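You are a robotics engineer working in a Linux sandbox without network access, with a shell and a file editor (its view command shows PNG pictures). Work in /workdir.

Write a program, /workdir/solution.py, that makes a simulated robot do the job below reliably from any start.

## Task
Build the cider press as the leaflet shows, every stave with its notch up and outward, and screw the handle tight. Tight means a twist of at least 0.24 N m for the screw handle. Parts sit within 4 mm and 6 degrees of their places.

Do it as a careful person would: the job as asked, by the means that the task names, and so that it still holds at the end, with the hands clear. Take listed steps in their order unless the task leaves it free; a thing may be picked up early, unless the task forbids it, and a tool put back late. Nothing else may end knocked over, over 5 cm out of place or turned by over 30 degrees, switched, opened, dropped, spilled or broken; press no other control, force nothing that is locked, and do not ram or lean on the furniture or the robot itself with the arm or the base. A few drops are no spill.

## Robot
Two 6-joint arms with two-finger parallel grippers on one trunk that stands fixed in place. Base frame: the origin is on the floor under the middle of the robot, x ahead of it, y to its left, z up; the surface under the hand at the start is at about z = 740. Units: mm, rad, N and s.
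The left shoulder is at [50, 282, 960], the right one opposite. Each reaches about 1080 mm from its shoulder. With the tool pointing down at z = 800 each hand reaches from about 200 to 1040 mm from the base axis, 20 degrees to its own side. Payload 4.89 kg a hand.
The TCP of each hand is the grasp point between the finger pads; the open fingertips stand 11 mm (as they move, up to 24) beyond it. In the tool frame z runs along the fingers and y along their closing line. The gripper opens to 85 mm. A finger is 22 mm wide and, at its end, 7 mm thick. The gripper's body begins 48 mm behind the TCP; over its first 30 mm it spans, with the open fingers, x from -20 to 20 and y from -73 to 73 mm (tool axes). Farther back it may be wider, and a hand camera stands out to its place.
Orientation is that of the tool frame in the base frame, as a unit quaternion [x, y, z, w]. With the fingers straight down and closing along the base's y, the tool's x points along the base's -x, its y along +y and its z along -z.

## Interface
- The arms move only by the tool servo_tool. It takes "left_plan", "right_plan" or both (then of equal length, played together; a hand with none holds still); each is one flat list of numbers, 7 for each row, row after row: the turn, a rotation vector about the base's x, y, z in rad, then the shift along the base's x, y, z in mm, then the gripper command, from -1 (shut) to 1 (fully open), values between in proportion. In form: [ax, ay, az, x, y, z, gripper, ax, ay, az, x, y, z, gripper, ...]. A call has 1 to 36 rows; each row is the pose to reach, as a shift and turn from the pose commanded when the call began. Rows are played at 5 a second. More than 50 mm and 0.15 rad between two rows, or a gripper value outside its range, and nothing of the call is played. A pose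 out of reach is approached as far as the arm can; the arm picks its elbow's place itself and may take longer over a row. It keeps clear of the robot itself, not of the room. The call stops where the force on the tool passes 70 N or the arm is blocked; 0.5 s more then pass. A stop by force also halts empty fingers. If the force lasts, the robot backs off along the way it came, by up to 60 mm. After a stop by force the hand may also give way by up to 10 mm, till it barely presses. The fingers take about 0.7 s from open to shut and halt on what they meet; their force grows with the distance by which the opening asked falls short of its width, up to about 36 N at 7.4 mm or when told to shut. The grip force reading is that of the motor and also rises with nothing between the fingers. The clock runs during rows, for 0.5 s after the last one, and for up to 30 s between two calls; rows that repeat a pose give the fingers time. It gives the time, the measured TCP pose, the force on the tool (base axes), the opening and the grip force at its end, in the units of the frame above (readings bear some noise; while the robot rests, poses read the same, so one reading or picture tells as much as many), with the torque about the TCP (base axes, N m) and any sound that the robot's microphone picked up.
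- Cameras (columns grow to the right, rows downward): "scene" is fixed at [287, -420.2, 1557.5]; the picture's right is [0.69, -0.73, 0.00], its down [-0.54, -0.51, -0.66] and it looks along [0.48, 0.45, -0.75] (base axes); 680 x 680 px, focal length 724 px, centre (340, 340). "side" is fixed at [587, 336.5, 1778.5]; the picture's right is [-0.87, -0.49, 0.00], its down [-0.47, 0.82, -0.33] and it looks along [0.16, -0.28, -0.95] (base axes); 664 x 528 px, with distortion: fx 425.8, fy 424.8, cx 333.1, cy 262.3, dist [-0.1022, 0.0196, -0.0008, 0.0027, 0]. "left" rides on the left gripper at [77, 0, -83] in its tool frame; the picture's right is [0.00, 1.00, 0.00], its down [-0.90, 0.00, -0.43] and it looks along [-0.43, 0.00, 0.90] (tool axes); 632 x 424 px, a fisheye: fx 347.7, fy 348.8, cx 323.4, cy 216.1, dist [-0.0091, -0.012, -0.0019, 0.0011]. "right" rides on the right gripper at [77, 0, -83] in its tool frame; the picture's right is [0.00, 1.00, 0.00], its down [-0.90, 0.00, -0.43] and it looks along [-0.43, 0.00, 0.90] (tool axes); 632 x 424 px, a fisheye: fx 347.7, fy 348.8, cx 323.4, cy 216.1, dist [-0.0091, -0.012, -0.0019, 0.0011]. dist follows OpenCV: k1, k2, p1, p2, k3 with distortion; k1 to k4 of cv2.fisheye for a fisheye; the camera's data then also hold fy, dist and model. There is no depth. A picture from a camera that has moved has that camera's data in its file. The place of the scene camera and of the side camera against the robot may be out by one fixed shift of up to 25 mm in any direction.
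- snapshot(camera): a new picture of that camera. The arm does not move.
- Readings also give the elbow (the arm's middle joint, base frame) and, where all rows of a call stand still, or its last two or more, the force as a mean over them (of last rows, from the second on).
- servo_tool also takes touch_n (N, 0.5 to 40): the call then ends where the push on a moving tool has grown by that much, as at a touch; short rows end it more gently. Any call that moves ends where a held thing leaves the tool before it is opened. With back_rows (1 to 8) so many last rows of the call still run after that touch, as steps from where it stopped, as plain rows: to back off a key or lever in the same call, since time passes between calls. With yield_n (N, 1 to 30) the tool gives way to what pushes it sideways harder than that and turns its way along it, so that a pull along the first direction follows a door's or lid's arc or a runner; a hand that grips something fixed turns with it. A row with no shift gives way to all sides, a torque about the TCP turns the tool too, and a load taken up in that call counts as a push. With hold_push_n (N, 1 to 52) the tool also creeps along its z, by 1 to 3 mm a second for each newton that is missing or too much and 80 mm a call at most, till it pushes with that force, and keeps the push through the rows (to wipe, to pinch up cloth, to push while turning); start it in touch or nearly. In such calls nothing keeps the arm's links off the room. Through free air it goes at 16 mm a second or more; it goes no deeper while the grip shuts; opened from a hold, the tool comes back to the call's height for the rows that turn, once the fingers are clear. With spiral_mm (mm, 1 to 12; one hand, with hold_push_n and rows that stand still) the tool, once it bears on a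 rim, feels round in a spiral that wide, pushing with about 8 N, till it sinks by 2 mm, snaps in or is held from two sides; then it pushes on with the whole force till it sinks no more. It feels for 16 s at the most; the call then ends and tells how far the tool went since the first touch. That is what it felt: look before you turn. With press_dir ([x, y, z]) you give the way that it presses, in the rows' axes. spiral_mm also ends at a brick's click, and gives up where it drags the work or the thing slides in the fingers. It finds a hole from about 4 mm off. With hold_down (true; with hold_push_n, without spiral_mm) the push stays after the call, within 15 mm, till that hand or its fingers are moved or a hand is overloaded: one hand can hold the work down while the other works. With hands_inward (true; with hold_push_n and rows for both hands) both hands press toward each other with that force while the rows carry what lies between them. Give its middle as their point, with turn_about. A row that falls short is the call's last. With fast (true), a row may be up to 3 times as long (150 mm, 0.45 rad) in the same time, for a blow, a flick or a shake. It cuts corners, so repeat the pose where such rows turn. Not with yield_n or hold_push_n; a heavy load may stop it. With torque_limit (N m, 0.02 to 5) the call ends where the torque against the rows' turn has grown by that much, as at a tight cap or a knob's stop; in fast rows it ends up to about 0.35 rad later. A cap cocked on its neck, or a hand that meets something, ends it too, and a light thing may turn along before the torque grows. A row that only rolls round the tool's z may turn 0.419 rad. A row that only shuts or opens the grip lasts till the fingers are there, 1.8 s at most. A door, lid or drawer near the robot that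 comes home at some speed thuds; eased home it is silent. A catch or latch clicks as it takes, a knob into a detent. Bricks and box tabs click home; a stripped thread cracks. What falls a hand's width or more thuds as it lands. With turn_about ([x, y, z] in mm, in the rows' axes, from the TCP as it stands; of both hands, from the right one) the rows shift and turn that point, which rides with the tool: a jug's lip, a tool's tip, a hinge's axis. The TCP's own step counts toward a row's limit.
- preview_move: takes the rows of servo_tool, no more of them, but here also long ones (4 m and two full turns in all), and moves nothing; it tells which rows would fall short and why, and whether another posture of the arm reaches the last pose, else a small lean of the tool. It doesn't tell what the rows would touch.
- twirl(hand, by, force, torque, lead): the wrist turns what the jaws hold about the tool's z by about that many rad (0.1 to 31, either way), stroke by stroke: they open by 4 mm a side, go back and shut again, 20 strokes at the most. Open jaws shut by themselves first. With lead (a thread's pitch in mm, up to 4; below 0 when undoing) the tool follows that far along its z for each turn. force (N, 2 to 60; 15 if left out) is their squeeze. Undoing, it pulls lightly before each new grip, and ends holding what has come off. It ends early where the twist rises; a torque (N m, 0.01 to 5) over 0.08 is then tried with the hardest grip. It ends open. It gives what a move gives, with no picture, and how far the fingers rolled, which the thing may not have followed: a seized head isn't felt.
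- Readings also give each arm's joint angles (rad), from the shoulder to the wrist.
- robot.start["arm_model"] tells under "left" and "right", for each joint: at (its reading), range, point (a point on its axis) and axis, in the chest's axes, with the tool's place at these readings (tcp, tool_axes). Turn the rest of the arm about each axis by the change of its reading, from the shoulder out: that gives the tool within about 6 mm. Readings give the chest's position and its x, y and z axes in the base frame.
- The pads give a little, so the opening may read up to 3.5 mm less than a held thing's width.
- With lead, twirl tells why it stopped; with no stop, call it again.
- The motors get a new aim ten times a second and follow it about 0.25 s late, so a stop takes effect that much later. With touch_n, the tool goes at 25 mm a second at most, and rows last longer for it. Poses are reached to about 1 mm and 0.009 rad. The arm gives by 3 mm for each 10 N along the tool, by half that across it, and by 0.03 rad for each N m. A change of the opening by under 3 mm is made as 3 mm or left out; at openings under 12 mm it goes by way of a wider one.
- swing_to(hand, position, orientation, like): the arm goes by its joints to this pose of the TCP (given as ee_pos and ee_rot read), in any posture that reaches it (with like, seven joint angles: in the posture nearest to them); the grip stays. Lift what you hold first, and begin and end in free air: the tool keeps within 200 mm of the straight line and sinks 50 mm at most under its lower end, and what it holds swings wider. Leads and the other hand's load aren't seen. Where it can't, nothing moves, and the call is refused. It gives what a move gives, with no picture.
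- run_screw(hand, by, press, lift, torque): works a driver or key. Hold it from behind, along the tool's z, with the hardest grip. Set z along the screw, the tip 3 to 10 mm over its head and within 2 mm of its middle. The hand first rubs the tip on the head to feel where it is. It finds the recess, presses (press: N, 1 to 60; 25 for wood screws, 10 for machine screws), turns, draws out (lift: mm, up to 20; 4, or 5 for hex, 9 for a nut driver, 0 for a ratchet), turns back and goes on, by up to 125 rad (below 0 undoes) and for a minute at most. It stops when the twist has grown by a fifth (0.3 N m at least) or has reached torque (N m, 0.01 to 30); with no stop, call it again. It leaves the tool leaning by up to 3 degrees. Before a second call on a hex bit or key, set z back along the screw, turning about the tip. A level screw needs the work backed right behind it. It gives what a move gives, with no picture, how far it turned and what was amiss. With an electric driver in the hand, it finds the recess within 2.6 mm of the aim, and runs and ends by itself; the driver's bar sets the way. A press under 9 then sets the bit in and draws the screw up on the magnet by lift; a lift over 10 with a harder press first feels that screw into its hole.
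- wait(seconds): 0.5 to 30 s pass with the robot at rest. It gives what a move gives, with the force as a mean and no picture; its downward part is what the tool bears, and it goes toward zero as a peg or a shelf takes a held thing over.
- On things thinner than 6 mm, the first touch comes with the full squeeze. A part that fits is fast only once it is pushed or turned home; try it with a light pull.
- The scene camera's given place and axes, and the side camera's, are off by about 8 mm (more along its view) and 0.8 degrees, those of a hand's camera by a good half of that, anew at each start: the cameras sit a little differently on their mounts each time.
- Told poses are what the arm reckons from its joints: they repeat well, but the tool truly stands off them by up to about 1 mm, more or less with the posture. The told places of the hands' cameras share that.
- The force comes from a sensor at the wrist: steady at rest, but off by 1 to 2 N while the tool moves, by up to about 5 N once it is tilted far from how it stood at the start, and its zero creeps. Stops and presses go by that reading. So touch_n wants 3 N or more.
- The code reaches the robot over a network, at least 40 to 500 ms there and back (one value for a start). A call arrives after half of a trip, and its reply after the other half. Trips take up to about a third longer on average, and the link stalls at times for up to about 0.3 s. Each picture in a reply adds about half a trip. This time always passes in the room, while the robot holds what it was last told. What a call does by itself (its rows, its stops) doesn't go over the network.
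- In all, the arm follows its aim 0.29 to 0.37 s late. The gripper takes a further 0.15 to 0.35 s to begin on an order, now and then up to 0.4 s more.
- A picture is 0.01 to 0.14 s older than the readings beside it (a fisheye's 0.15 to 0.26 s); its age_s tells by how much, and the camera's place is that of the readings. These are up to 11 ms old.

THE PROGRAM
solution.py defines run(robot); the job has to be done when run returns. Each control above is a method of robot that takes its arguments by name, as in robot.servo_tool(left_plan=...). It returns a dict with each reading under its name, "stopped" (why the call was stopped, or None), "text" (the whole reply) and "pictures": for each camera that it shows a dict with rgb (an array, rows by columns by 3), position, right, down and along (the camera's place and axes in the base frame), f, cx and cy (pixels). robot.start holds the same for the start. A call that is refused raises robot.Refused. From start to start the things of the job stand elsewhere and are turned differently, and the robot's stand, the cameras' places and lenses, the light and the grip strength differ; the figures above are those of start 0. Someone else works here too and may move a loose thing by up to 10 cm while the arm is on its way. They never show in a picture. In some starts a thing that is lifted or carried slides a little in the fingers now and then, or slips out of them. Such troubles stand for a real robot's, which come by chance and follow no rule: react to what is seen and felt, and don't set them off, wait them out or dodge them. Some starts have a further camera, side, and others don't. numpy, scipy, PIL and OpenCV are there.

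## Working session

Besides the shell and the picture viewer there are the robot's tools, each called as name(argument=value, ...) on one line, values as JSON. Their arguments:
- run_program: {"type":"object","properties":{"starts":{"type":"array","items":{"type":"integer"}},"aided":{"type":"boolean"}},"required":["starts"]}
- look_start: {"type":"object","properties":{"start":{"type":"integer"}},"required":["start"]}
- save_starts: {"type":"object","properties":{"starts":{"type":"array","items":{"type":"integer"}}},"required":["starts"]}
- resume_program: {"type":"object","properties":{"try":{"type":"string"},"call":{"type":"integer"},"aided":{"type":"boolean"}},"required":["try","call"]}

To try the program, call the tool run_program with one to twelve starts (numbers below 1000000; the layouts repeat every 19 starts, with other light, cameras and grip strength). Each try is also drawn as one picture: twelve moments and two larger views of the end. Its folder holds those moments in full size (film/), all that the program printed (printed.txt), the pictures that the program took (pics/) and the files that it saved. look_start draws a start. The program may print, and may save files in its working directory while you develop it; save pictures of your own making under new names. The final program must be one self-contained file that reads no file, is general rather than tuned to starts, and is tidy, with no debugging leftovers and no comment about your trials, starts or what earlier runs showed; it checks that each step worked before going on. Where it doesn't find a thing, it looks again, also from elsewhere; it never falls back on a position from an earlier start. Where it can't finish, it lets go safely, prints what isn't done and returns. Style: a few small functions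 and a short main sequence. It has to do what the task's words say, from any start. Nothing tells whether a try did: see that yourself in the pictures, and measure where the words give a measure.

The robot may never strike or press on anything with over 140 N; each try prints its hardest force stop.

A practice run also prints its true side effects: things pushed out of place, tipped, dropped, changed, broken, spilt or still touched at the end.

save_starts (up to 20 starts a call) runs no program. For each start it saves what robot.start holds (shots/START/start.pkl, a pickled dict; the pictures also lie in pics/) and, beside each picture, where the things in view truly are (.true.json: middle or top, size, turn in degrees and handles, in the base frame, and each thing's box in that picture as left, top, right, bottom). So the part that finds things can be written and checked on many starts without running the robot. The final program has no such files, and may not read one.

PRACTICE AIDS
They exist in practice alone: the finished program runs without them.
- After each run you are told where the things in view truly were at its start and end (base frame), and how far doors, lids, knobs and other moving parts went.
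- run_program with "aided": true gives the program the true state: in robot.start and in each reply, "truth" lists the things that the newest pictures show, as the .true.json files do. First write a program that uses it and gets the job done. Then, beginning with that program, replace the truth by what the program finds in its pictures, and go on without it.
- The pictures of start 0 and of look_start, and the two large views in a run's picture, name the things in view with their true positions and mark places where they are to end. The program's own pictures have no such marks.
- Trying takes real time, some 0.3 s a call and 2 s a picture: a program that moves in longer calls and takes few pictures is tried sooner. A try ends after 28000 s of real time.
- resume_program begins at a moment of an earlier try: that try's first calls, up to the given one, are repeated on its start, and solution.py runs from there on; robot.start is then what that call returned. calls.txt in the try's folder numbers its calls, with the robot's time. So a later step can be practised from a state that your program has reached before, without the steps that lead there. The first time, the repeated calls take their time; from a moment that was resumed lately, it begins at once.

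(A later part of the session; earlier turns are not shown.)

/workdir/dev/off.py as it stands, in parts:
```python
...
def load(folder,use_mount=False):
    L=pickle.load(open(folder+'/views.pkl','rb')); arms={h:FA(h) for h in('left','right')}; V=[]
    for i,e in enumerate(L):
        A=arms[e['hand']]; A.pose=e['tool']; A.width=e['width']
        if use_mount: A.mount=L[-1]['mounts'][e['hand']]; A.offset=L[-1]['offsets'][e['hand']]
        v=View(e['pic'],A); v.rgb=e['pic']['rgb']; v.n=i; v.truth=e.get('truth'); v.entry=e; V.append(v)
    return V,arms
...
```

run_program(starts=[1,2,3])

```text
start 1: the program ran to its end; ended at 834 s after 373 calls; force stops 1, the hardest at 76 N; side effects: none; picture: runs/007_start1/film.png
truly, at the start (base frame, mm): cider press pan middle [475.0, 180.0, 840.0], turned -80.0 degrees; basket stave middle [560.0, 532.0, 806.0], turned -177.0 degrees; basket stave middle [562.0, 494.0, 806.0], turned -177.0 degrees; basket stave middle [564.0, 456.0, 806.0], turned -177.0 degrees; basket stave middle [566.0, 418.0, 806.0], turned -177.0 degrees; basket stave middle [568.0, 380.0, 806.0], turned -177.0 degrees; basket stave middle [569.0, 342.0, 806.0], turned -177.0 degrees; basket stave middle [590.0, -53.0, 806.0], turned 179.0 degrees; basket stave middle [589.0, -91.0, 806.0], turned 179.0 degrees; basket stave middle [589.0, -129.0, 806.0], turned 179.0 degrees; basket stave middle [588.0, -167.0, 806.0], turned 179.0 degrees; basket stave middle [587.0, -205.0, 806.0], turned 179.0 degrees; basket stave middle [586.0, -243.0, 806.0], turned 179.0 degrees; basket hoop middle [391.0, 421.0, 750.0], turned 11.0 degrees; pressing plate middle [476.0, -62.0, 792.0], turned -172.0 degrees; pressing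 block middle [792.0, -174.0, 754.0], turned -67.0 degrees
truly, at the end (base frame, mm): cider press pan middle [475.0, 180.0, 840.0], turned -80.0 degrees; basket stave middle [385.0, 295.0, 746.0], turned -51.0 degrees; basket stave middle [415.0, 181.0, 788.0], turned 24.0 degrees; basket stave middle [467.0, 180.0, 825.0], turned -157.0 degrees; basket stave middle [497.0, 160.0, 801.0], turned 134.0 degrees; basket stave middle [465.0, 112.0, 800.0], turned -142.0 degrees; basket stave middle [500.0, 172.0, 818.0], turned -35.0 degrees; basket stave middle [495.0, 127.0, 821.0], turned -80.0 degrees; basket stave middle [563.0, 162.0, 793.0], turned -52.0 degrees; basket stave middle [492.0, 209.0, 786.0], turned -106.0 degrees; basket stave middle [551.0, 193.0, 820.0], turned 10.0 degrees; basket stave middle [540.0, 223.0, 824.0], turned 40.0 degrees; basket stave middle [504.0, 235.0, 821.0], turned 70.0 degrees; basket hoop middle [483.0, 182.0, 833.0], turned -73.0 degrees; pressing plate middle [440.0, 29.0, 792.0], turned -170.0 degrees; pressing block middle [487.0, 182.0, 890.0], turned 100.0 degrees

start 2: the program ran to its end; ended at 813 s after 375 calls; force stops 1, the hardest at 76 N; side effects: none; picture: runs/007_start2/film.png
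truly, at the start (base frame, mm): cider press pan middle [476.0, -38.0, 840.0], turned 89.0 degrees; basket stave middle [742.0, 351.0, 806.0], turned -179.0 degrees; basket stave middle [742.0, 313.0, 806.0], turned -179.0 degrees; basket stave middle [742.0, 275.0, 806.0], turned -179.0 degrees; basket stave middle [743.0, 237.0, 806.0], turned -179.0 degrees; basket stave middle [743.0, 199.0, 806.0], turned -179.0 degrees; basket stave middle [743.0, 161.0, 806.0], turned -179.0 degrees; basket stave middle [758.0, -146.0, 806.0], turned 174.0 degrees; basket stave middle [754.0, -184.0, 806.0], turned 174.0 degrees; basket stave middle [750.0, -221.0, 806.0], turned 174.0 degrees; basket stave middle [746.0, -259.0, 806.0], turned 174.0 degrees; basket stave middle [742.0, -297.0, 806.0], turned 174.0 degrees; basket stave middle [738.0, -335.0, 806.0], turned 174.0 degrees; basket hoop middle [531.0, 242.0, 750.0], turned -146.0 degrees; pressing plate middle [453.0, -227.0, 792.0], turned -77.0 degrees; pressing block middle [562.0, -513.0, 754.0], turned -106.0 degrees
truly, at the end (base frame, mm): cider press pan middle [476.0, -38.0, 840.0], turned 89.0 degrees; basket stave middle [529.0, -75.0, 788.0], turned 174.0 degrees; basket stave middle [444.0, -64.0, 800.0], turned -142.0 degrees; basket stave middle [527.0, 30.0, 788.0], turned 49.0 degrees; basket stave middle [496.0, -70.0, 808.0], turned 24.0 degrees; basket stave middle [533.0, -3.0, 800.0], turned -131.0 degrees; basket stave middle [495.0, 14.0, 820.0], turned 59.0 degrees; basket stave middle [465.0, 23.0, 820.0], turned 89.0 degrees; basket stave middle [434.0, 15.0, 820.0], turned 119.0 degrees; basket stave middle [410.0, 3.0, 824.0], turned 149.0 degrees; basket stave middle [407.0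, -41.0, 821.0], turned 179.0 degrees; basket stave middle [409.0, -69.0, 820.0], turned -151.0 degrees; basket stave middle [468.0, -116.0, 793.0], turned -123.0 degrees; basket hoop middle [437.0, -77.0, 809.0], turned -126.0 degrees; pressing plate middle [463.0, -38.0, 832.0], turned -65.0 degrees; pressing block middle [464.0, -38.0, 898.0], turned 88.0 degrees

start 3: the program ran to its end; ended at 806 s after 375 calls; force stops 1, the hardest at 75 N; side effects: none; picture: runs/007_start3/film.png
truly, at the start (base frame, mm): cider press pan middle [533.0, 58.0, 840.0], turned -108.0 degrees; basket stave middle [570.0, 434.0, 806.0], turned -164.0 degrees; basket stave middle [580.0, 398.0, 806.0], turned -164.0 degrees; basket stave middle [591.0, 361.0, 806.0], turned -164.0 degrees; basket stave middle [602.0, 325.0, 806.0], turned -164.0 degrees; basket stave middle [612.0, 288.0, 806.0], turned -164.0 degrees; basket stave middle [623.0, 252.0, 806.0], turned -164.0 degrees; basket stave middle [631.0, -144.0, 806.0], turned 175.0 degrees; basket stave middle [627.0, -182.0, 806.0], turned 175.0 degrees; basket stave middle [624.0, -220.0, 806.0], turned 175.0 degrees; basket stave middle [620.0, -258.0, 806.0], turned 175.0 degrees; basket stave middle [617.0, -296.0, 806.0], turned 175.0 degrees; basket stave middle [613.0, -333.0, 806.0], turned 175.0 degrees; basket hoop middle [385.0, 350.0, 750.0], turned -4.0 degrees; pressing plate middle [477.0, -160.0, 792.0], turned -102.0 degrees; pressing block middle [450.0, -373.0, 754.0], turned 68.0 degrees
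truly, at the end (base frame, mm): cider press pan middle [533.0, 58.0, 840.0], turned -108.0 degrees; basket stave middle [526.0, -3.0, 820.0], turned -108.0 degrees; basket stave middle [558.0, -5.0, 820.0], turned -78.0 degrees; basket stave middle [585.0, 8.0, 820.0], turned -48.0 degrees; basket stave middle [603.0, 34.0, 820.0], turned -18.0 degrees; basket stave middle [604.0, 66.0, 820.0], turned 12.0 degrees; basket stave middle [561.0, 127.0, 793.0], turned 42.0 degrees; basket stave middle [519.0, 56.0, 786.0], turned -37.0 degrees; basket stave middle [533.0, 113.0, 820.0], turned 102.0 degrees; basket stave middle [504.0, 98.0, 820.0], turned 133.0 degrees; basket stave middle [388.0, 50.0, 746.0], turned 67.0 degrees; basket stave middle [422.0, 207.0, 746.0], turned 105.0 degrees; basket stave middle [447.0, -44.0, 770.0], turned -135.0 degrees; basket hoop middle [546.0, 55.0, 866.0], turned -107.0 degrees; pressing plate middle [453.0, -210.0, 792.0], turned -97.0 degrees; pressing block middle [545.0, 54.0, 806.0], turned 71.0 degrees
```

```bash
cd /workdir; for s in 1 2 3; do echo "--- $s"; sed -n 11,52p runs/007_start$s/log.txt | cut -c1-170; done
```

```text
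--- 1
31: == plate right 42.87 [-7.5 0.0 99.0|0.0 145.0 0.0]
34:   fit plate 14 [-0.5 -0.2 1.9|0.0 0.0 0.0] 0.96 204
36:   fit plate 15 [-0.3 0.0 0.7|0.0 -0.0 0.0] 0.07 221
37: down None [-0.4 -0.0 0.3|-0.1 0.0 0.3] (-1.10 -2.30 1.80) 55.00 [475.9 -62.4 740.7|0.0 0.0 30.0]
38: shut 0.00 (-1.20 -2.20 1.70) (0.21 -0.01 0.10)
39: lifted None 0.00 (0.30 0.20 -1.80) (0.24 -0.10 0.09)
40:   coarse [-0.0 0.5 -0.0|-3.4 0.0 0.0]
40:   coarse [2.0 0.0 -3.0|0.0 0.6 0.0]
40:   fit plate 16 [-0.3 -0.2 1.5|-0.1 0.5 0.0] 0.08 204
40:   in hand [0.3 4.7 -0.9|2.9 0.5 2.0]
42:   fit plate 17 [-0.8 0.4 -0.7|0.4 0.1 -0.3] 0.20 207
42:   fit pan 17 [-0.1 -0.5 0.0|-0.0 0.0 -0.0] 1.00 42
44:   fit plate 18 [0.9 0.5 0.4|0.1 -0.8 -0.1] 0.14 208
45: over [0.1 -0.5 165.1|-0.2 -0.2 0.1] (-1.50 -2.20 0.60)
46: inserted STOP23 [-0.1 0.2 85.5|0.3 -0.1 0.1] (0.40 0.20 1.40) (0.26 -0.10 0.10)
47: inserted STOP3 [-0.2 0.3 85.5|0.3 -0.1 0.1] (0.90 0.20 1.60) (0.22 -0.01 0.12)
48: inserted STOP3 [-0.5 0.3 85.3|0.3 -0.1 0.1] (-0.30 -0.10 0.90) (0.23 -0.09 0.10)
49:   fit plate 19 [0.7 -0.0 -1.1|-0.0 -1.2 0.0] 0.13 208
49:   seen at [0.1 0.4 85.9|0.3 -1.3 0.1]
50: open 55.00 (-1.30 -2.30 0.70)
52:   fit pan 20 [-0.1 -0.2 0.8|0.0 0.0 0.0] 0.95 261
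52:   fit plate 20 [-2.5 0.3 -1.2|-0.2 1.1 0.0] 0.34 167
52: == stave 0 right [591.6 -54.3 746.3|-0.0 -0.0 178.8]
54:   fit rack 21 [1.2 0.9 0.4|0.0 -0.0 -0.3] 0.88 178
54:   fit stave 21 [0.1 -0.3 0.4|0.0 0.0 -0.0] 0.75 142
56:   fit stave 22 [-0.0 0.2 2.0|-0.0 0.0 0.1] 0.77 140
57: down None [-1.0 0.1 0.3|-0.0 0.2 -0.1] (1.60 0.10 0.70) 22.10 [590.7 -55.2 749.0|-0.0 -0.0 178.6]
58: shut 8.00 (1.70 -0.10 0.60) (0.03 0.24 -0.09)
59: lifted None 8.00 (-0.40 0.20 -0.70) (-0.05 0.18 -0.08)
60:   coarse [0.0 0.5 0.0|0.0 -0.0 0.0]
60:   coarse [0.0 -0.0 1.0|0.0 -0.0 0.0]
60:   fit stave 23 [0.7 0.2 -0.3|0.1 -0.2 -0.4] 0.79 131
60:   in hand [-0.2 -0.4 -0.0|0.2 -0.3 0.3]
62:   fit stave 24 [1.3 -1.7 -0.7|-0.0 0.1 -0.1] 0.84 152
62:   fit pan 24 [0.3 0.2 -0.5|-0.0 0.0 -0.0] 0.98 320
64:   fit stave 25 [-0.1 0.0 -0.9|-0.1 -0.3 -0.0] 0.84 153
64:   fit pan 25 [-0.2 0.8 0.3|-0.0 0.0 0.1] 0.78 329
65: over [-0.3 -0.6 21.6|-0.3 0.0 0.4] (-0.40 -1.40 1.40)
66: inserted STOP7 [0.4 0.5 -0.2|0.2 -0.4 -0.2] (0.70 0.40 0.40) (0.15 0.02 0.05)
67:   fit stave 26 [0.8 -0.2 -0.6|-0.1 -0.3 -0.1] 0.69 161
67:   seen at [0.5 0.1 0.0|0.4 -0.4 -0.0]
68: open 17.90 (-0.10 -1.30 1.40)
--- 2
31: == plate left 42.84 [-7.5 0.0 99.0|0.0 145.0 0.0]
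33:   fit plate 14 [0.0 -0.6 1.3|0.0 0.0 0.0] 0.89 240
35:   fit plate 15 [0.4 0.2 0.1|0.0 0.0 0.0] 0.92 277
36: down None [-0.1 -0.4 -0.3|0.2 0.2 -0.6] (1.50 -1.30 0.60) 55.10 [454.9 -226.8 740.3|0.0 0.0 -45.0]
37: shut 29.90 (2.00 -0.50 1.80) (0.43 0.21 -0.02)
38: lifted None 29.90 (-0.10 0.00 -3.10) (0.23 0.18 -0.01)
39:   coarse [0.0 -1.0 -0.0|-0.6 0.0 -0.0]
39:   coarse [-1.0 -0.0 -0.0|0.0 0.6 -0.0]
39:   fit plate 16 [-0.4 0.0 -0.1|0.0 0.1 -0.0] 0.90 268
39:   in hand [0.0 -0.3 0.3|0.4 0.1 0.3]
41:   fit plate 17 [0.2 0.3 -0.1|0.1 0.0 -0.0] 0.87 260
41:   fit pan 17 [0.2 0.2 0.3|0.0 -0.0 -0.2] 0.97 160
43:   fit plate 18 [0.0 0.2 -0.1|-0.0 -0.0 0.0] 0.92 260
44: over [-0.1 0.4 164.8|-0.1 0.1 0.1] (1.70 -0.50 -1.80)
46: inserted STOP7 [0.7 0.3 0.8|0.2 -0.3 -0.4] (0.40 -0.20 0.30) (0.11 0.26 -0.05)
47:   fit plate 19 [0.2 -0.1 0.3|0.0 0.7 -0.0] 0.88 229
47:   seen at [-0.4 0.1 0.5|0.1 0.4 -0.4]
48: open 55.80 (1.50 -0.60 1.30)
50:   fit pan 20 [-0.2 0.1 0.4|0.0 -0.0 0.0] 0.72 439
50:   fit plate 20 [-0.9 -0.2 0.3|0.1 0.0 0.0] 0.92 260
50: == stave 0 right [759.8 -144.9 749.0|0.0 -0.0 174.0]
53:   fit rack 21 [0.5 1.7 -0.4|-0.0 -0.0 -0.0] 0.83 179
53:   fit stave 21 [-0.1 -0.0 0.1|0.0 0.0 -0.1] 0.67 118
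55:   fit stave 22 [0.7 0.4 0.5|-0.0 0.0 -0.1] 0.69 117
56: down None [-0.3 0.2 -0.1|0.4 -0.2 -0.3] (0.80 0.20 0.80) 22.40 [758.5 -146.8 749.2|0.0 -0.0 173.7]
57: shut 8.20 (0.90 0.20 0.60) (0.02 0.08 -0.03)
58: lifted None 8.20 (0.40 -0.30 -0.30) (0.05 0.14 -0.08)
59:   coarse [-0.0 1.0 -0.0|0.0 0.0 0.0]
59:   coarse [-1.0 -0.0 1.0|0.0 0.6 0.0]
59:   fit stave 23 [-0.2 0.2 -0.9|-0.3 0.6 -0.8] 0.83 107
59:   in hand [-1.1 -1.1 0.9|-0.6 -0.0 0.8]
62:   fit stave 24 [1.3 -1.3 -0.2|0.1 -0.1 -0.0] 0.90 115
62:   fit pan 24 [0.6 -1.9 -0.5|-0.0 -0.0 0.4] 0.86 360
64:   fit stave 25 [0.3 0.0 -0.7|-0.1 -0.3 -0.1] 0.75 117
64:   fit pan 25 [-0.5 1.1 0.2|-0.0 -0.0 -0.4] 0.68 384
65: over [0.3 -0.1 21.4|0.0 -0.0 -0.1] (0.20 -0.90 0.00)
66: inserted STOP7 [-0.0 0.6 0.0|0.0 -0.0 0.0] (-1.00 -0.70 1.00) (0.18 -0.13 -0.09)
67:   fit stave 26 [0.2 0.0 -0.3|-0.1 -0.1 -0.0] 0.72 117
67:   seen at [-0.2 0.6 0.2|0.1 0.0 0.1]
68: open 18.00 (-0.40 -1.30 0.70)
70:   fit pan 27 [0.3 0.3 0.0|-0.0 -0.0 0.3] 0.72 404
70:   fit stave 27 [0.8 -0.1 0.8|0.3 -0.7 -1.0] 0.61 137
--- 3
31: == plate right 42.82 [-7.5 0.0 99.0|0.0 145.0 0.0]
34:   fit plate 14 [0.7 -2.1 0.8|-0.0 0.0 0.0] 0.94 219
36:   fit plate 15 [-0.2 -0.5 -0.4|-0.0 -0.0 -0.0] 0.16 237
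37: down None [-0.5 -0.3 0.5|-0.3 -0.3 0.0] (0.00 -0.90 1.30) 55.20 [478.2 -160.3 740.0|-0.0 0.0 15.0]
38: shut 0.00 (0.20 -0.70 0.90) (0.03 0.08 0.08)
39: lifted None 0.00 (-0.20 0.10 -1.10) (0.07 -0.03 0.09)
40:   coarse [0.0 0.5 0.0|0.6 0.0 0.0]
40:   coarse [-3.0 0.0 -3.0|0.0 -1.7 0.0]
40:   fit plate 16 [0.2 -0.3 -0.0|0.3 -0.9 -0.2] 0.08 207
40:   in hand [1.2 -1.0 -0.1|-0.8 -0.9 -0.3]
42:   fit plate 17 [0.4 -0.5 -0.5|-0.1 -0.6 0.1] 0.21 207
42:   fit pan 17 [-0.1 0.3 0.0|-0.0 -0.0 0.0] 0.97 75
44:   fit plate 18 [0.0 0.3 1.3|0.1 -0.0 -0.0] 0.22 208
45: over [-0.3 0.3 165.2|0.1 0.1 -0.1] (-0.10 -0.50 1.20)
46: inserted STOP23 [0.5 0.3 85.7|-0.2 -0.2 -0.0] (0.50 -0.40 0.90) (0.09 0.03 0.10)
47: inserted STOP3 [0.2 0.1 85.6|-0.3 -0.1 -0.1] (0.40 0.10 0.90) (0.03 0.03 0.07)
48: inserted STOP3 [0.1 0.2 85.6|-0.3 -0.1 -0.1] (0.20 -0.20 1.00) (0.05 0.02 0.09)
49:   fit plate 19 [-0.2 -0.1 -0.9|0.0 -0.4 -0.0] 0.14 208
49:   seen at [0.3 0.0 86.5|-0.4 -0.5 -0.1]
50: open 55.20 (-0.40 -1.30 0.90)
52:   fit pan 20 [1.2 -0.0 0.7|0.0 -0.0 0.1] 0.93 288
52:   fit plate 20 [-3.3 -0.2 -0.2|0.5 1.6 -0.0] 0.42 183
52: == stave 0 left [568.6 435.2 749.3|-0.0 0.0 -163.4]
55:   fit rack 21 [-1.8 1.2 -0.8|-0.0 -0.0 0.1] 0.92 179
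55:   fit stave 21 [0.1 0.2 0.3|0.0 0.0 -0.1] 0.78 119
57:   fit stave 22 [0.6 0.2 0.3|0.0 0.0 -0.0] 0.88 113
58: down None [-0.3 0.1 0.0|-0.2 -0.2 0.3] (-0.10 0.40 1.40) 22.40 [569.9 433.8 749.2|-0.0 0.0 -163.4]
59: shut 8.00 (-0.50 0.30 1.10) (0.01 -0.06 0.01)
60: lifted None 8.00 (-0.50 0.60 -1.60) (-0.12 -0.09 -0.01)
61:   coarse [0.0 -0.5 0.0|-0.6 -0.0 0.0]
61:   coarse [1.0 0.0 1.0|-0.0 -1.1 0.0]
61:   fit stave 23 [0.2 0.0 -0.5|-0.2 -0.2 -0.6] 0.76 143
61:   in hand [-0.5 0.1 0.4|0.2 0.5 0.8]
63:   fit stave 24 [0.7 -0.6 -0.2|0.1 0.0 0.1] 0.90 146
63:   fit pan 24 [-0.4 -1.1 -0.0|-0.0 -0.0 -0.3] 0.91 336
65:   fit stave 25 [0.5 0.2 0.1|0.2 -0.5 -0.1] 0.87 148
65:   fit pan 25 [-0.2 0.6 -0.2|-0.0 0.0 -0.2] 0.81 360
66: over [0.6 -1.0 21.8|-0.5 -0.4 -0.1] (-0.50 0.30 0.50)
67: inserted STOP7 [-0.4 0.6 0.0|0.1 0.0 -0.0] (0.70 0.20 1.10) (-0.10 0.03 -0.03)
68:   fit stave 26 [0.6 -0.4 -0.6|0.0 0.0 0.1] 0.83 154
68:   seen at [-0.1 -0.2 0.4|0.1 0.0 -0.1]
69: open 18.00 (0.00 0.40 1.10)
```

```bash
cd /workdir && grep -E "==|shut|inserted|seen|open|over|twirl|lifted" runs/007_start2/log.txt | cut -c1-200 | sed -n 8,200p; grep -n "force" runs/007_start2/calls.txt | head -3; grep -B16 "70 N\|passed\|too high" runs/007_start2/raw.txt | grep -E "##|stopped" | head
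```

```text
50: == stave 0 right [759.8 -144.9 749.0|0.0 -0.0 174.0]
57: shut 8.20 (0.90 0.20 0.60) (0.02 0.08 -0.03)
58: lifted None 8.20 (0.40 -0.30 -0.30) (0.05 0.14 -0.08)
65: over [0.3 -0.1 21.4|0.0 -0.0 -0.1] (0.20 -0.90 0.00)
66: inserted STOP7 [-0.0 0.6 0.0|0.0 -0.0 0.0] (-1.00 -0.70 1.00) (0.18 -0.13 -0.09)
67:   seen at [-0.2 0.6 0.2|0.1 0.0 0.1]
68: open 18.00 (-0.40 -1.30 0.70)
70: == stave 1 right [755.2 -184.3 748.6|0.0 -0.0 174.0]
76: shut 8.20 (-0.40 0.30 0.40) (-0.07 -0.03 0.01)
77: lifted None 8.20 (-0.30 -0.50 -0.10) (0.06 -0.11 -0.05)
83: over [0.0 0.0 20.7|0.1 0.1 -0.3] (0.10 0.70 -0.20)
84: inserted STOP7 [-0.2 0.0 -0.0|-0.0 0.2 -0.1] (0.40 -0.20 1.50) (-0.03 0.12 0.04)
85:   seen at [-0.2 -0.7 0.5|-0.6 0.1 -0.2]
86: open 18.00 (-0.10 0.30 0.60)
88: == stave 2 right [751.7 -221.6 748.5|0.0 -0.0 174.0]
94: shut 8.20 (1.70 0.00 0.80) (0.04 0.21 -0.07)
95: lifted None 8.20 (-0.20 -0.10 -0.60) (0.04 0.15 -0.08)
101: over [0.7 0.6 20.7|0.0 -0.3 -0.2] (0.90 -0.60 0.40)
102: inserted STOP5 [0.6 2.5 12.9|0.6 -0.3 0.0] (-0.40 -0.80 -0.70) (-0.17 0.22 -0.07)
103: inserted STOP3 [0.8 1.5 13.6|0.5 -0.3 0.0] (-0.80 -1.50 0.40) (-0.05 0.14 -0.06)
104: inserted STOP3 [-0.1 1.8 12.6|0.4 0.2 0.1] (-1.60 -1.90 -0.40) (-0.25 0.27 -0.05)
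105:   seen at [0.0 3.1 12.7|0.8 0.1 0.3]
106: open 18.00 (0.90 0.00 0.40)
108: == stave 3 right [746.7 -258.9 748.3|0.0 -0.0 174.1]
114: shut 8.20 (1.30 0.00 1.30) (0.07 0.15 -0.05)
115: lifted None 8.20 (-0.80 0.00 -0.90) (0.05 0.06 -0.04)
121: over [0.1 0.5 20.8|0.3 0.2 -0.2] (1.50 -0.20 0.30)
122: inserted STOP7 [0.6 1.3 -0.8|0.4 -0.4 -0.3] (-0.40 -0.40 1.20) (0.06 0.12 -0.04)
123:   seen at [0.2 2.5 -0.5|1.0 -0.4 -0.3]
124: open 18.00 (0.90 0.40 1.20)
126: == stave 4 right [742.8 -297.1 748.2|0.0 -0.0 174.0]
132: shut 8.20 (0.80 0.40 0.90) (-0.01 0.09 -0.03)
133: lifted None 8.20 (0.90 -0.80 -1.00) (0.06 0.21 -0.10)
139: over [-0.4 0.4 20.9|0.4 0.0 0.1] (0.60 0.40 1.00)
140: inserted STOP5 [-0.1 1.5 13.3|0.6 0.2 0.1] (0.70 -0.50 0.80) (-0.04 0.23 -0.05)
141: inserted STOP3 [0.1 0.3 13.5|0.2 -0.1 0.1] (1.10 -1.20 0.50) (-0.05 0.19 -0.04)
142: inserted STOP5 [-0.1 0.7 -0.8|-0.1 0.2 0.1] (1.40 -1.50 0.40) (-0.30 0.17 -0.04)
143:   seen at [-0.5 0.9 -0.6|0.1 0.2 0.0]
144: open 18.00 (1.40 0.60 0.60)
146: == stave 5 right [738.8 -334.9 748.0|0.0 -0.0 174.1]
152: shut 8.20 (1.60 0.10 1.00) (0.04 0.17 -0.07)
153: lifted None 8.20 (0.30 -0.30 -1.70) (0.06 0.18 -0.10)
159: over [0.1 0.1 20.8|-0.1 -0.1 -0.1] (0.30 0.50 -0.20)
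160: inserted STOP4 [-0.3 0.4 14.7|0.1 -0.1 0.0] (1.10 0.60 1.50) (-0.09 0.24 -0.04)
161: inserted STOP3 [-0.6 0.4 14.7|0.0 -0.1 -0.1] (1.10 1.30 2.20) (-0.14 0.19 -0.05)
162: inserted STOP3 [-0.7 0.4 14.7|0.1 -0.1 0.0] (0.90 0.90 1.80) (-0.11 0.19 -0.04)
163:   seen at [0.2 1.6 15.1|0.5 -0.6 0.2]
164: open 18.00 (0.40 1.00 0.70)
166: == stave 6 left [743.1 351.5 749.8|-0.0 0.0 -179.6]
173: shut 8.20 (0.90 -0.20 1.10) (0.09 0.09 -0.07)
174: lifted None 8.20 (-0.10 0.60 -0.90) (0.01 0.10 -0.07)
180: over [3.6 0.3 37.3|0.6 -0.9 0.2] (-2.60 5.30 68.10)
181: inserted stopped in row 2 (left hand): the force on the tool passed its limit at 76 N (the readings are from after the stop); the commanded pose is now the measured one [4.7 -0.4 37.7|0.1 -1.0 0.
182: inserted STOP3 [4.7 0.0 37.8|0.2 -1.2 -0.0] (4.30 -4.70 -65.80) (-0.01 0.29 -0.03)
183: inserted STOP3 [4.3 0.3 37.8|0.4 -1.1 0.0] (4.20 -5.10 -65.60) (-0.02 0.29 -0.03)
184:   seen at [2.3 1.0 37.3|0.4 -0.0 -0.1]
185: open 18.40 (2.00 0.70 1.30)
187: == stave 7 left [743.3 312.6 749.0|-0.0 0.0 -179.4]
193: shut 8.20 (0.90 -0.30 1.40) (0.12 0.11 -0.07)
194: lifted None 8.20 (0.10 -0.40 -0.50) (0.12 0.08 -0.05)
200: over [1.4 2.0 28.3|1.0 -0.2 0.3] (0.40 2.20 31.60)
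201: inserted STOP4 [1.2 -0.0 26.0|-0.2 -0.4 -0.2] (1.70 -1.70 -28.50) (-0.17 0.22 0.00)
202: inserted STOP3 [0.6 -0.1 26.0|-0.2 0.1 -0.2] (1.20 -1.60 -29.30) (-0.16 0.09 -0.02)
203: inserted STOP3 [0.5 -0.3 26.0|-0.3 0.1 -0.2] (0.80 -1.60 -29.60) (-0.09 0.17 0.00)
204:   seen at [-0.5 1.9 26.3|0.6 0.7 -0.2]
205: open 18.00 (1.30 0.50 0.50)
207: == stave 8 left [743.7 274.2 748.3|-0.0 0.0 -179.4]
213: shut 8.20 (0.40 -0.50 0.80) (0.14 0.03 -0.03)
214: lifted None 8.20 (0.10 -0.20 -0.50) (0.12 0.06 -0.06)
220: over [1.6 -0.1 28.6|0.5 -0.8 -0.3] (-1.60 3.60 32.80)
221: inserted STOP3 [1.8 -1.0 27.4|0.0 -0.6 -0.2] (3.10 -3.90 -29.10) (-0.16 0.11 0.04)
222: inserted STOP3 [-0.2 -0.7 27.4|-0.3 -0.2 -0.2] (3.40 -2.60 -31.60) (-0.15 0.12 0.05)
223: inserted STOP3 [-0.3 -0.8 27.4|-0.2 -0.1 -0.3] (2.40 -2.30 -31.60) (-0.14 0.07 0.03)
224:   seen at [-0.9 1.7 29.1|0.8 0.0 -0.0]
225: open 18.00 (0.30 1.50 0.40)
227: == stave 9 left [743.8 236.6 748.0|-0.0 0.0 -179.4]
233: shut 8.20 (-0.10 -1.30 1.20) (0.26 -0.03 -0.02)
234: lifted None 8.20 (0.10 0.40 -1.20) (0.09 0.01 -0.06)
241: over [1.4 -1.8 27.8|-0.2 -0.3 0.0] (-1.60 0.60 28.80)
242: inserted STOP3 [0.8 -1.7 26.1|-0.3 -0.1 0.1] (2.30 0.00 -28.90) (-0.05 0.10 0.03)
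243: inserted STOP3 [0.3 -1.0 25.7|-0.3 0.1 0.1] (2.10 0.10 -27.60) (-0.08 0.06 0.02)
244: inserted STOP3 [-0.1 -1.1 25.7|-0.4 0.1 0.1] (2.90 0.00 -27.10) (-0.13 0.07 0.04)
245:   seen at [-1.4 1.2 26.7|0.1 0.7 0.7]
246: open 18.00 (0.80 0.30 0.90)
248: == stave 10 left [744.3 198.8 747.8|-0.0 0.0 -179.4]
255: shut 8.20 (0.40 -1.20 0.80) (0.19 0.05 -0.06)
256: lifted None 8.20 (-0.10 0.00 -0.30) (0.16 0.02 -0.05)
263: over [0.5 -1.9 28.2|-0.2 -0.1 0.2] (-1.10 -1.00 33.90)
264: inserted STOP3 [0.5 -1.6 26.8|-0.3 0.1 0.1] (1.60 0.70 -30.90) (-0.02 -0.07 0.01)
265: inserted STOP3 [0.3 -1.6 26.8|-0.6 0.1 0.1] (1.70 0.40 -32.20) (0.08 -0.07 -0.01)
266: inserted STOP3 [0.5 -1.3 26.6|-0.6 -0.0 -0.0] (1.00 1.10 -32.60) (-0.02 -0.05 -0.01)
267:   seen at [0.2 -0.3 27.8|-0.5 -0.1 0.2]
268: open 18.00 (-0.20 0.80 0.60)
270: == stave 11 left [744.1 161.0 747.6|-0.0 0.0 -179.4]
276: shut 8.20 (0.70 0.30 0.20) (0.01 0.11 0.05)
277: lifted None 8.20 (-0.40 0.40 -0.20) (-0.09 0.02 0.00)
283: over [0.0 1.7 20.5|0.5 -0.1 -0.2] (0.90 -0.50 0.50)
284: inserted STOP7 [-0.2 -0.1 -0.8|0.1 -0.0 0.4] (-0.10 -0.30 0.80) (0.19 0.10 0.01)
285:   seen at [0.1 -1.8 -0.4|-0.8 -0.3 0.2]
286: open 18.00 (0.80 -0.70 0.80)
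288: == hoop left 58.90 [95.5 -0.0 26.9|-127.3 127.3 0.0]
294: shut 2.70 (0.70 -0.10 0.10) (0.02 0.20 -0.05)
295: lifted None 3.10 (-0.20 0.20 -3.60) (-0.15 0.25 -0.03)
301: over [-0.5 0.8 26.6|0.3 0.4 -0.0] (0.50 0.10 0.90)
302: inserted None [-0.0 1.1 -1.1|0.1 0.5 -0.5] (0.30 -1.00 6.30) (0.59 -0.24 -0.07)
303:   seen at [-0.2 0.5 -1.6|0.1 -0.1 0.2]
304: open 16.00 (0.90 -0.80 0.40)
306: == block right 56.94 [-0.0 0.0 31.6|0.0 180.0 0.0]
313: shut 43.90 (0.70 -0.20 1.20) (0.01 0.09 0.01)
314: lifted None 43.90 (0.60 -0.30 -0.70) (0.09 0.12 -0.02)
321: over [-0.3 -1.1 61.0|-0.3 0.0 -0.1] (0.20 -0.50 -0.20)
322: inserted STOP3 [-0.1 -0.9 56.8|-0.3 0.0 -0.1] (-0.10 -0.10 0.10) (0.08 0.02 -0.01)
323: inserted STOP16 [-0.3 0.2 3.1|0.3 0.1 0.4] (-0.10 0.60 1.00) (0.01 0.00 0.00)
324: inserted STOP2 [-0.2 0.1 3.1|0.1 -0.0 0.3] (-0.10 -0.20 1.90) (0.12 0.04 -0.01)
325:   seen at [0.1 0.2 2.3|-0.0 -0.3 0.6]
326: open 60.50 (0.70 -0.60 1.10)
328: == washer right 61.12 [-0.0 0.0 24.1|0.0 180.0 0.0]
334: shut 39.40 (0.60 0.50 1.60) (-0.04 0.07 0.00)
335: lifted None 39.40 (-0.80 -0.10 -2.00) (0.06 0.00 -0.03)
341: over [0.1 0.3 33.3|-0.3 0.4 0.1] (0.70 -0.70 0.50)
342: inserted STOP10 [0.6 -0.3 0.2|-0.1 0.0 -0.4] (-0.20 0.40 0.80) (0.07 0.08 0.00)
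343:   seen at [0.3 0.1 -0.1|0.0 -0.1 -0.4]
344: open 56.80 (0.60 -0.40 1.20)
346: == handle right 59.55 [-0.0 -0.0 45.0|-127.3 127.3 0.0]
352: shut 32.00 (-0.40 0.00 0.50) (0.04 0.05 0.00)
353: lifted None 32.00 (0.30 0.40 -2.20) (0.09 0.08 -0.03)
359: over [-0.0 0.8 22.9|0.1 -0.1 0.1] (0.10 -0.10 -1.60)
360: inserted STOP5 [0.4 0.2 11.1|-0.1 0.1 0.1] (1.10 0.60 -1.00) (-0.11 -0.04 0.01)
361:   seen at [0.2 0.5 11.1|-0.1 0.1 -0.1]
362: twirl 3 [-0.2 2.3 237.4|170.0 58.3 -0.1] 48.30 (0.80 0.20 0.50) (-0.04 0.12 0.01) None ['stops so far: 1, the hardest at 76 N\nfingers rolled: 3.002\nstrokes: 3']
364: twirl 6.30 [-0.6 2.1 235.6|170.1 57.7 0.4] 48.30 (0.70 -0.40 0.60) (0.06 0.11 0.00) None ['stops so far: 1, the hardest at 76 N\nfingers rolled: 6.301\nstrokes: 3']
366: twirl 6.30 [-0.7 2.1 234.3|170.3 55.8 1.0] 48.30 (0.80 0.00 1.00) (0.01 0.14 -0.01) None ['stops so far: 1, the hardest at 76 N\nfingers rolled: 6.301\nstrokes: 3']
368: twirl 12 [-0.9 2.2 230.4|147.1 100.8 0.4] 48.30 (1.00 0.00 1.10) (0.01 0.16 0.00) None ['stops so far: 1, the hardest at 76 N\nfingers rolled: 12.008\nstrokes: 5']
370: twirl 12 [-0.7 2.0 228.3|166.3 66.8 1.5] 49.00 (-0.10 0.00 0.50) (0.01 0.00 0.01) the twist at the wrist rose to the torque asked for ['stops so far: 1, the hardest at 76 N\nfingers rolled: 10.21
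stopped in row 2 (left hand): the force on the tool passed its limit at 76 N (the readings are from after the stop); the commanded pose is now the measured one
```

```bash
cd /workdir && grep -A28 "^## 370 " runs/007_start2/raw.txt | grep -v "^left" | cut -c1-400; tail -12 runs/007_start1/log.txt | cut -c1-330; python3 - <<'EOF'
import pickle
L=pickle.load(open('runs/007_start2/views.pkl','rb'))
print([(i,e['call']) for i,e in enumerate(L) if e['call']>286])
EOF
python3 dev/show.py 007_start2 3 1 105 107 108 109 110 115 117 122 129 130 132 137
```

```text
## 370 twirl {'hand': 'right', 'by': 12, 'force': 20, 'torque': 0.33, 'lead': 3}
time_s: 805.5
right_ee_pos: [463.1, -38.1, 971.2]
right_ee_rot: [0.405, 0.914, 0.011, -0.001]
right_contact_force: [-0.1, 0.0, 0.5]
right_mean force: [-0.11, -0.22, 0.61]
right_wrist_torque: [0.01, 0.0, 0.01]
right_width: 49.0
right_finger_force: 0.1
right_joint angles: [0.508, 0.187, 0.0, 1.82, 2.025, 1.557, 1.34]
right_elbow: [126.0, -375.0, 1378.0]
chest position: [-0.0, 0.2, 959.8]
chest axes: [[1.0, 0.0, 0.0], [0.0, 1.0, 0.0], [0.0, 0.0, 1.0]]
stops so far: 1, the hardest at 76 N
fingers rolled: 10.21
strokes: 6
stopped: the twist at the wrist rose to the torque asked for
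## 372 servo_tool {}
time_s: 807.4
354:   fit handle 129 [-0.3 0.2 -0.1|-0.0 0.0 -0.2] 0.72 111
354:   fit pan 129 [-0.0 0.0 0.1|0.0 0.0 -0.1] 0.56 185
356:   fit handle 130 [0.1 0.2 -0.7|0.0 0.2 -0.4] 0.78 112
357: over [0.2 -0.1 23.0|0.1 -0.3 -0.2] (0.00 0.50 -1.30)
358: inserted STOP5 [-0.1 0.1 11.9|-0.2 0.1 0.3] (0.80 -0.40 -0.60) (-0.01 0.07 -0.01)
359:   fit handle 131 [0.1 -0.4 0.9|0.0 -0.1 -0.1] 0.79 110
359:   seen at [0.2 0.1 11.1|-0.1 0.0 0.5]
360: twirl 3 [-0.6 -0.2 236.5|-57.6 170.5 0.3] 48.30 (0.20 0.30 0.50) (-0.04 0.03 0.00) None ['stops so far: 1, the hardest at 76 N\nfingers rolled: 3.002\nstrokes: 3']
362: twirl 6.30 [-0.5 -0.2 235.2|-56.5 170.8 0.1] 48.30 (0.40 0.70 0.00) (-0.07 0.08 -0.02) None ['stops so far: 1, the hardest at 76 N\nfingers rolled: 6.301\nstrokes: 3']
364: twirl 6.30 [-0.8 -0.4 233.3|-54.7 171.0 -0.3] 48.30 (0.70 0.80 0.20) (-0.10 0.12 -0.01) None ['stops so far: 1, the hardest at 76 N\nfingers rolled: 6.301\nstrokes: 3']
366: twirl 12 [-1.4 -0.8 231.3|-100.5 148.4 -1.4] 48.30 (-0.20 0.70 0.00) (-0.10 -0.02 -0.02) None ['stops so far: 1, the hardest at 76 N\nfingers rolled: 12.008\nstrokes: 5']
368: twirl 12 [-1.3 -0.1 227.7|-103.2 146.5 -2.3] 48.00 (0.60 0.50 0.10) (-0.06 0.09 -0.02) the twist at the wrist rose to the torque asked for ['stops so far: 1, the hardest at 76 N\nfingers rolled: 10.071\nstrokes: 6\nstopped: the twist at the wrist rose to the torque asked for']
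[(104, 288), (105, 290), (106, 292), (107, 296), (108, 298), (109, 300), (110, 303), (111, 306), (112, 309), (113, 311), (114, 315), (115, 318), (116, 320), (117, 325), (118, 328), (119, 330), (120, 332), (121, 336), (122, 338), (123, 340), (124, 343), (125, 346), (126, 348), (127, 350), (128, 354), (129, 356), (130, 358), (131, 361), (132, 363), (133, 365), (134, 367), (135, 369), (136, 371), (137, 374)]
```

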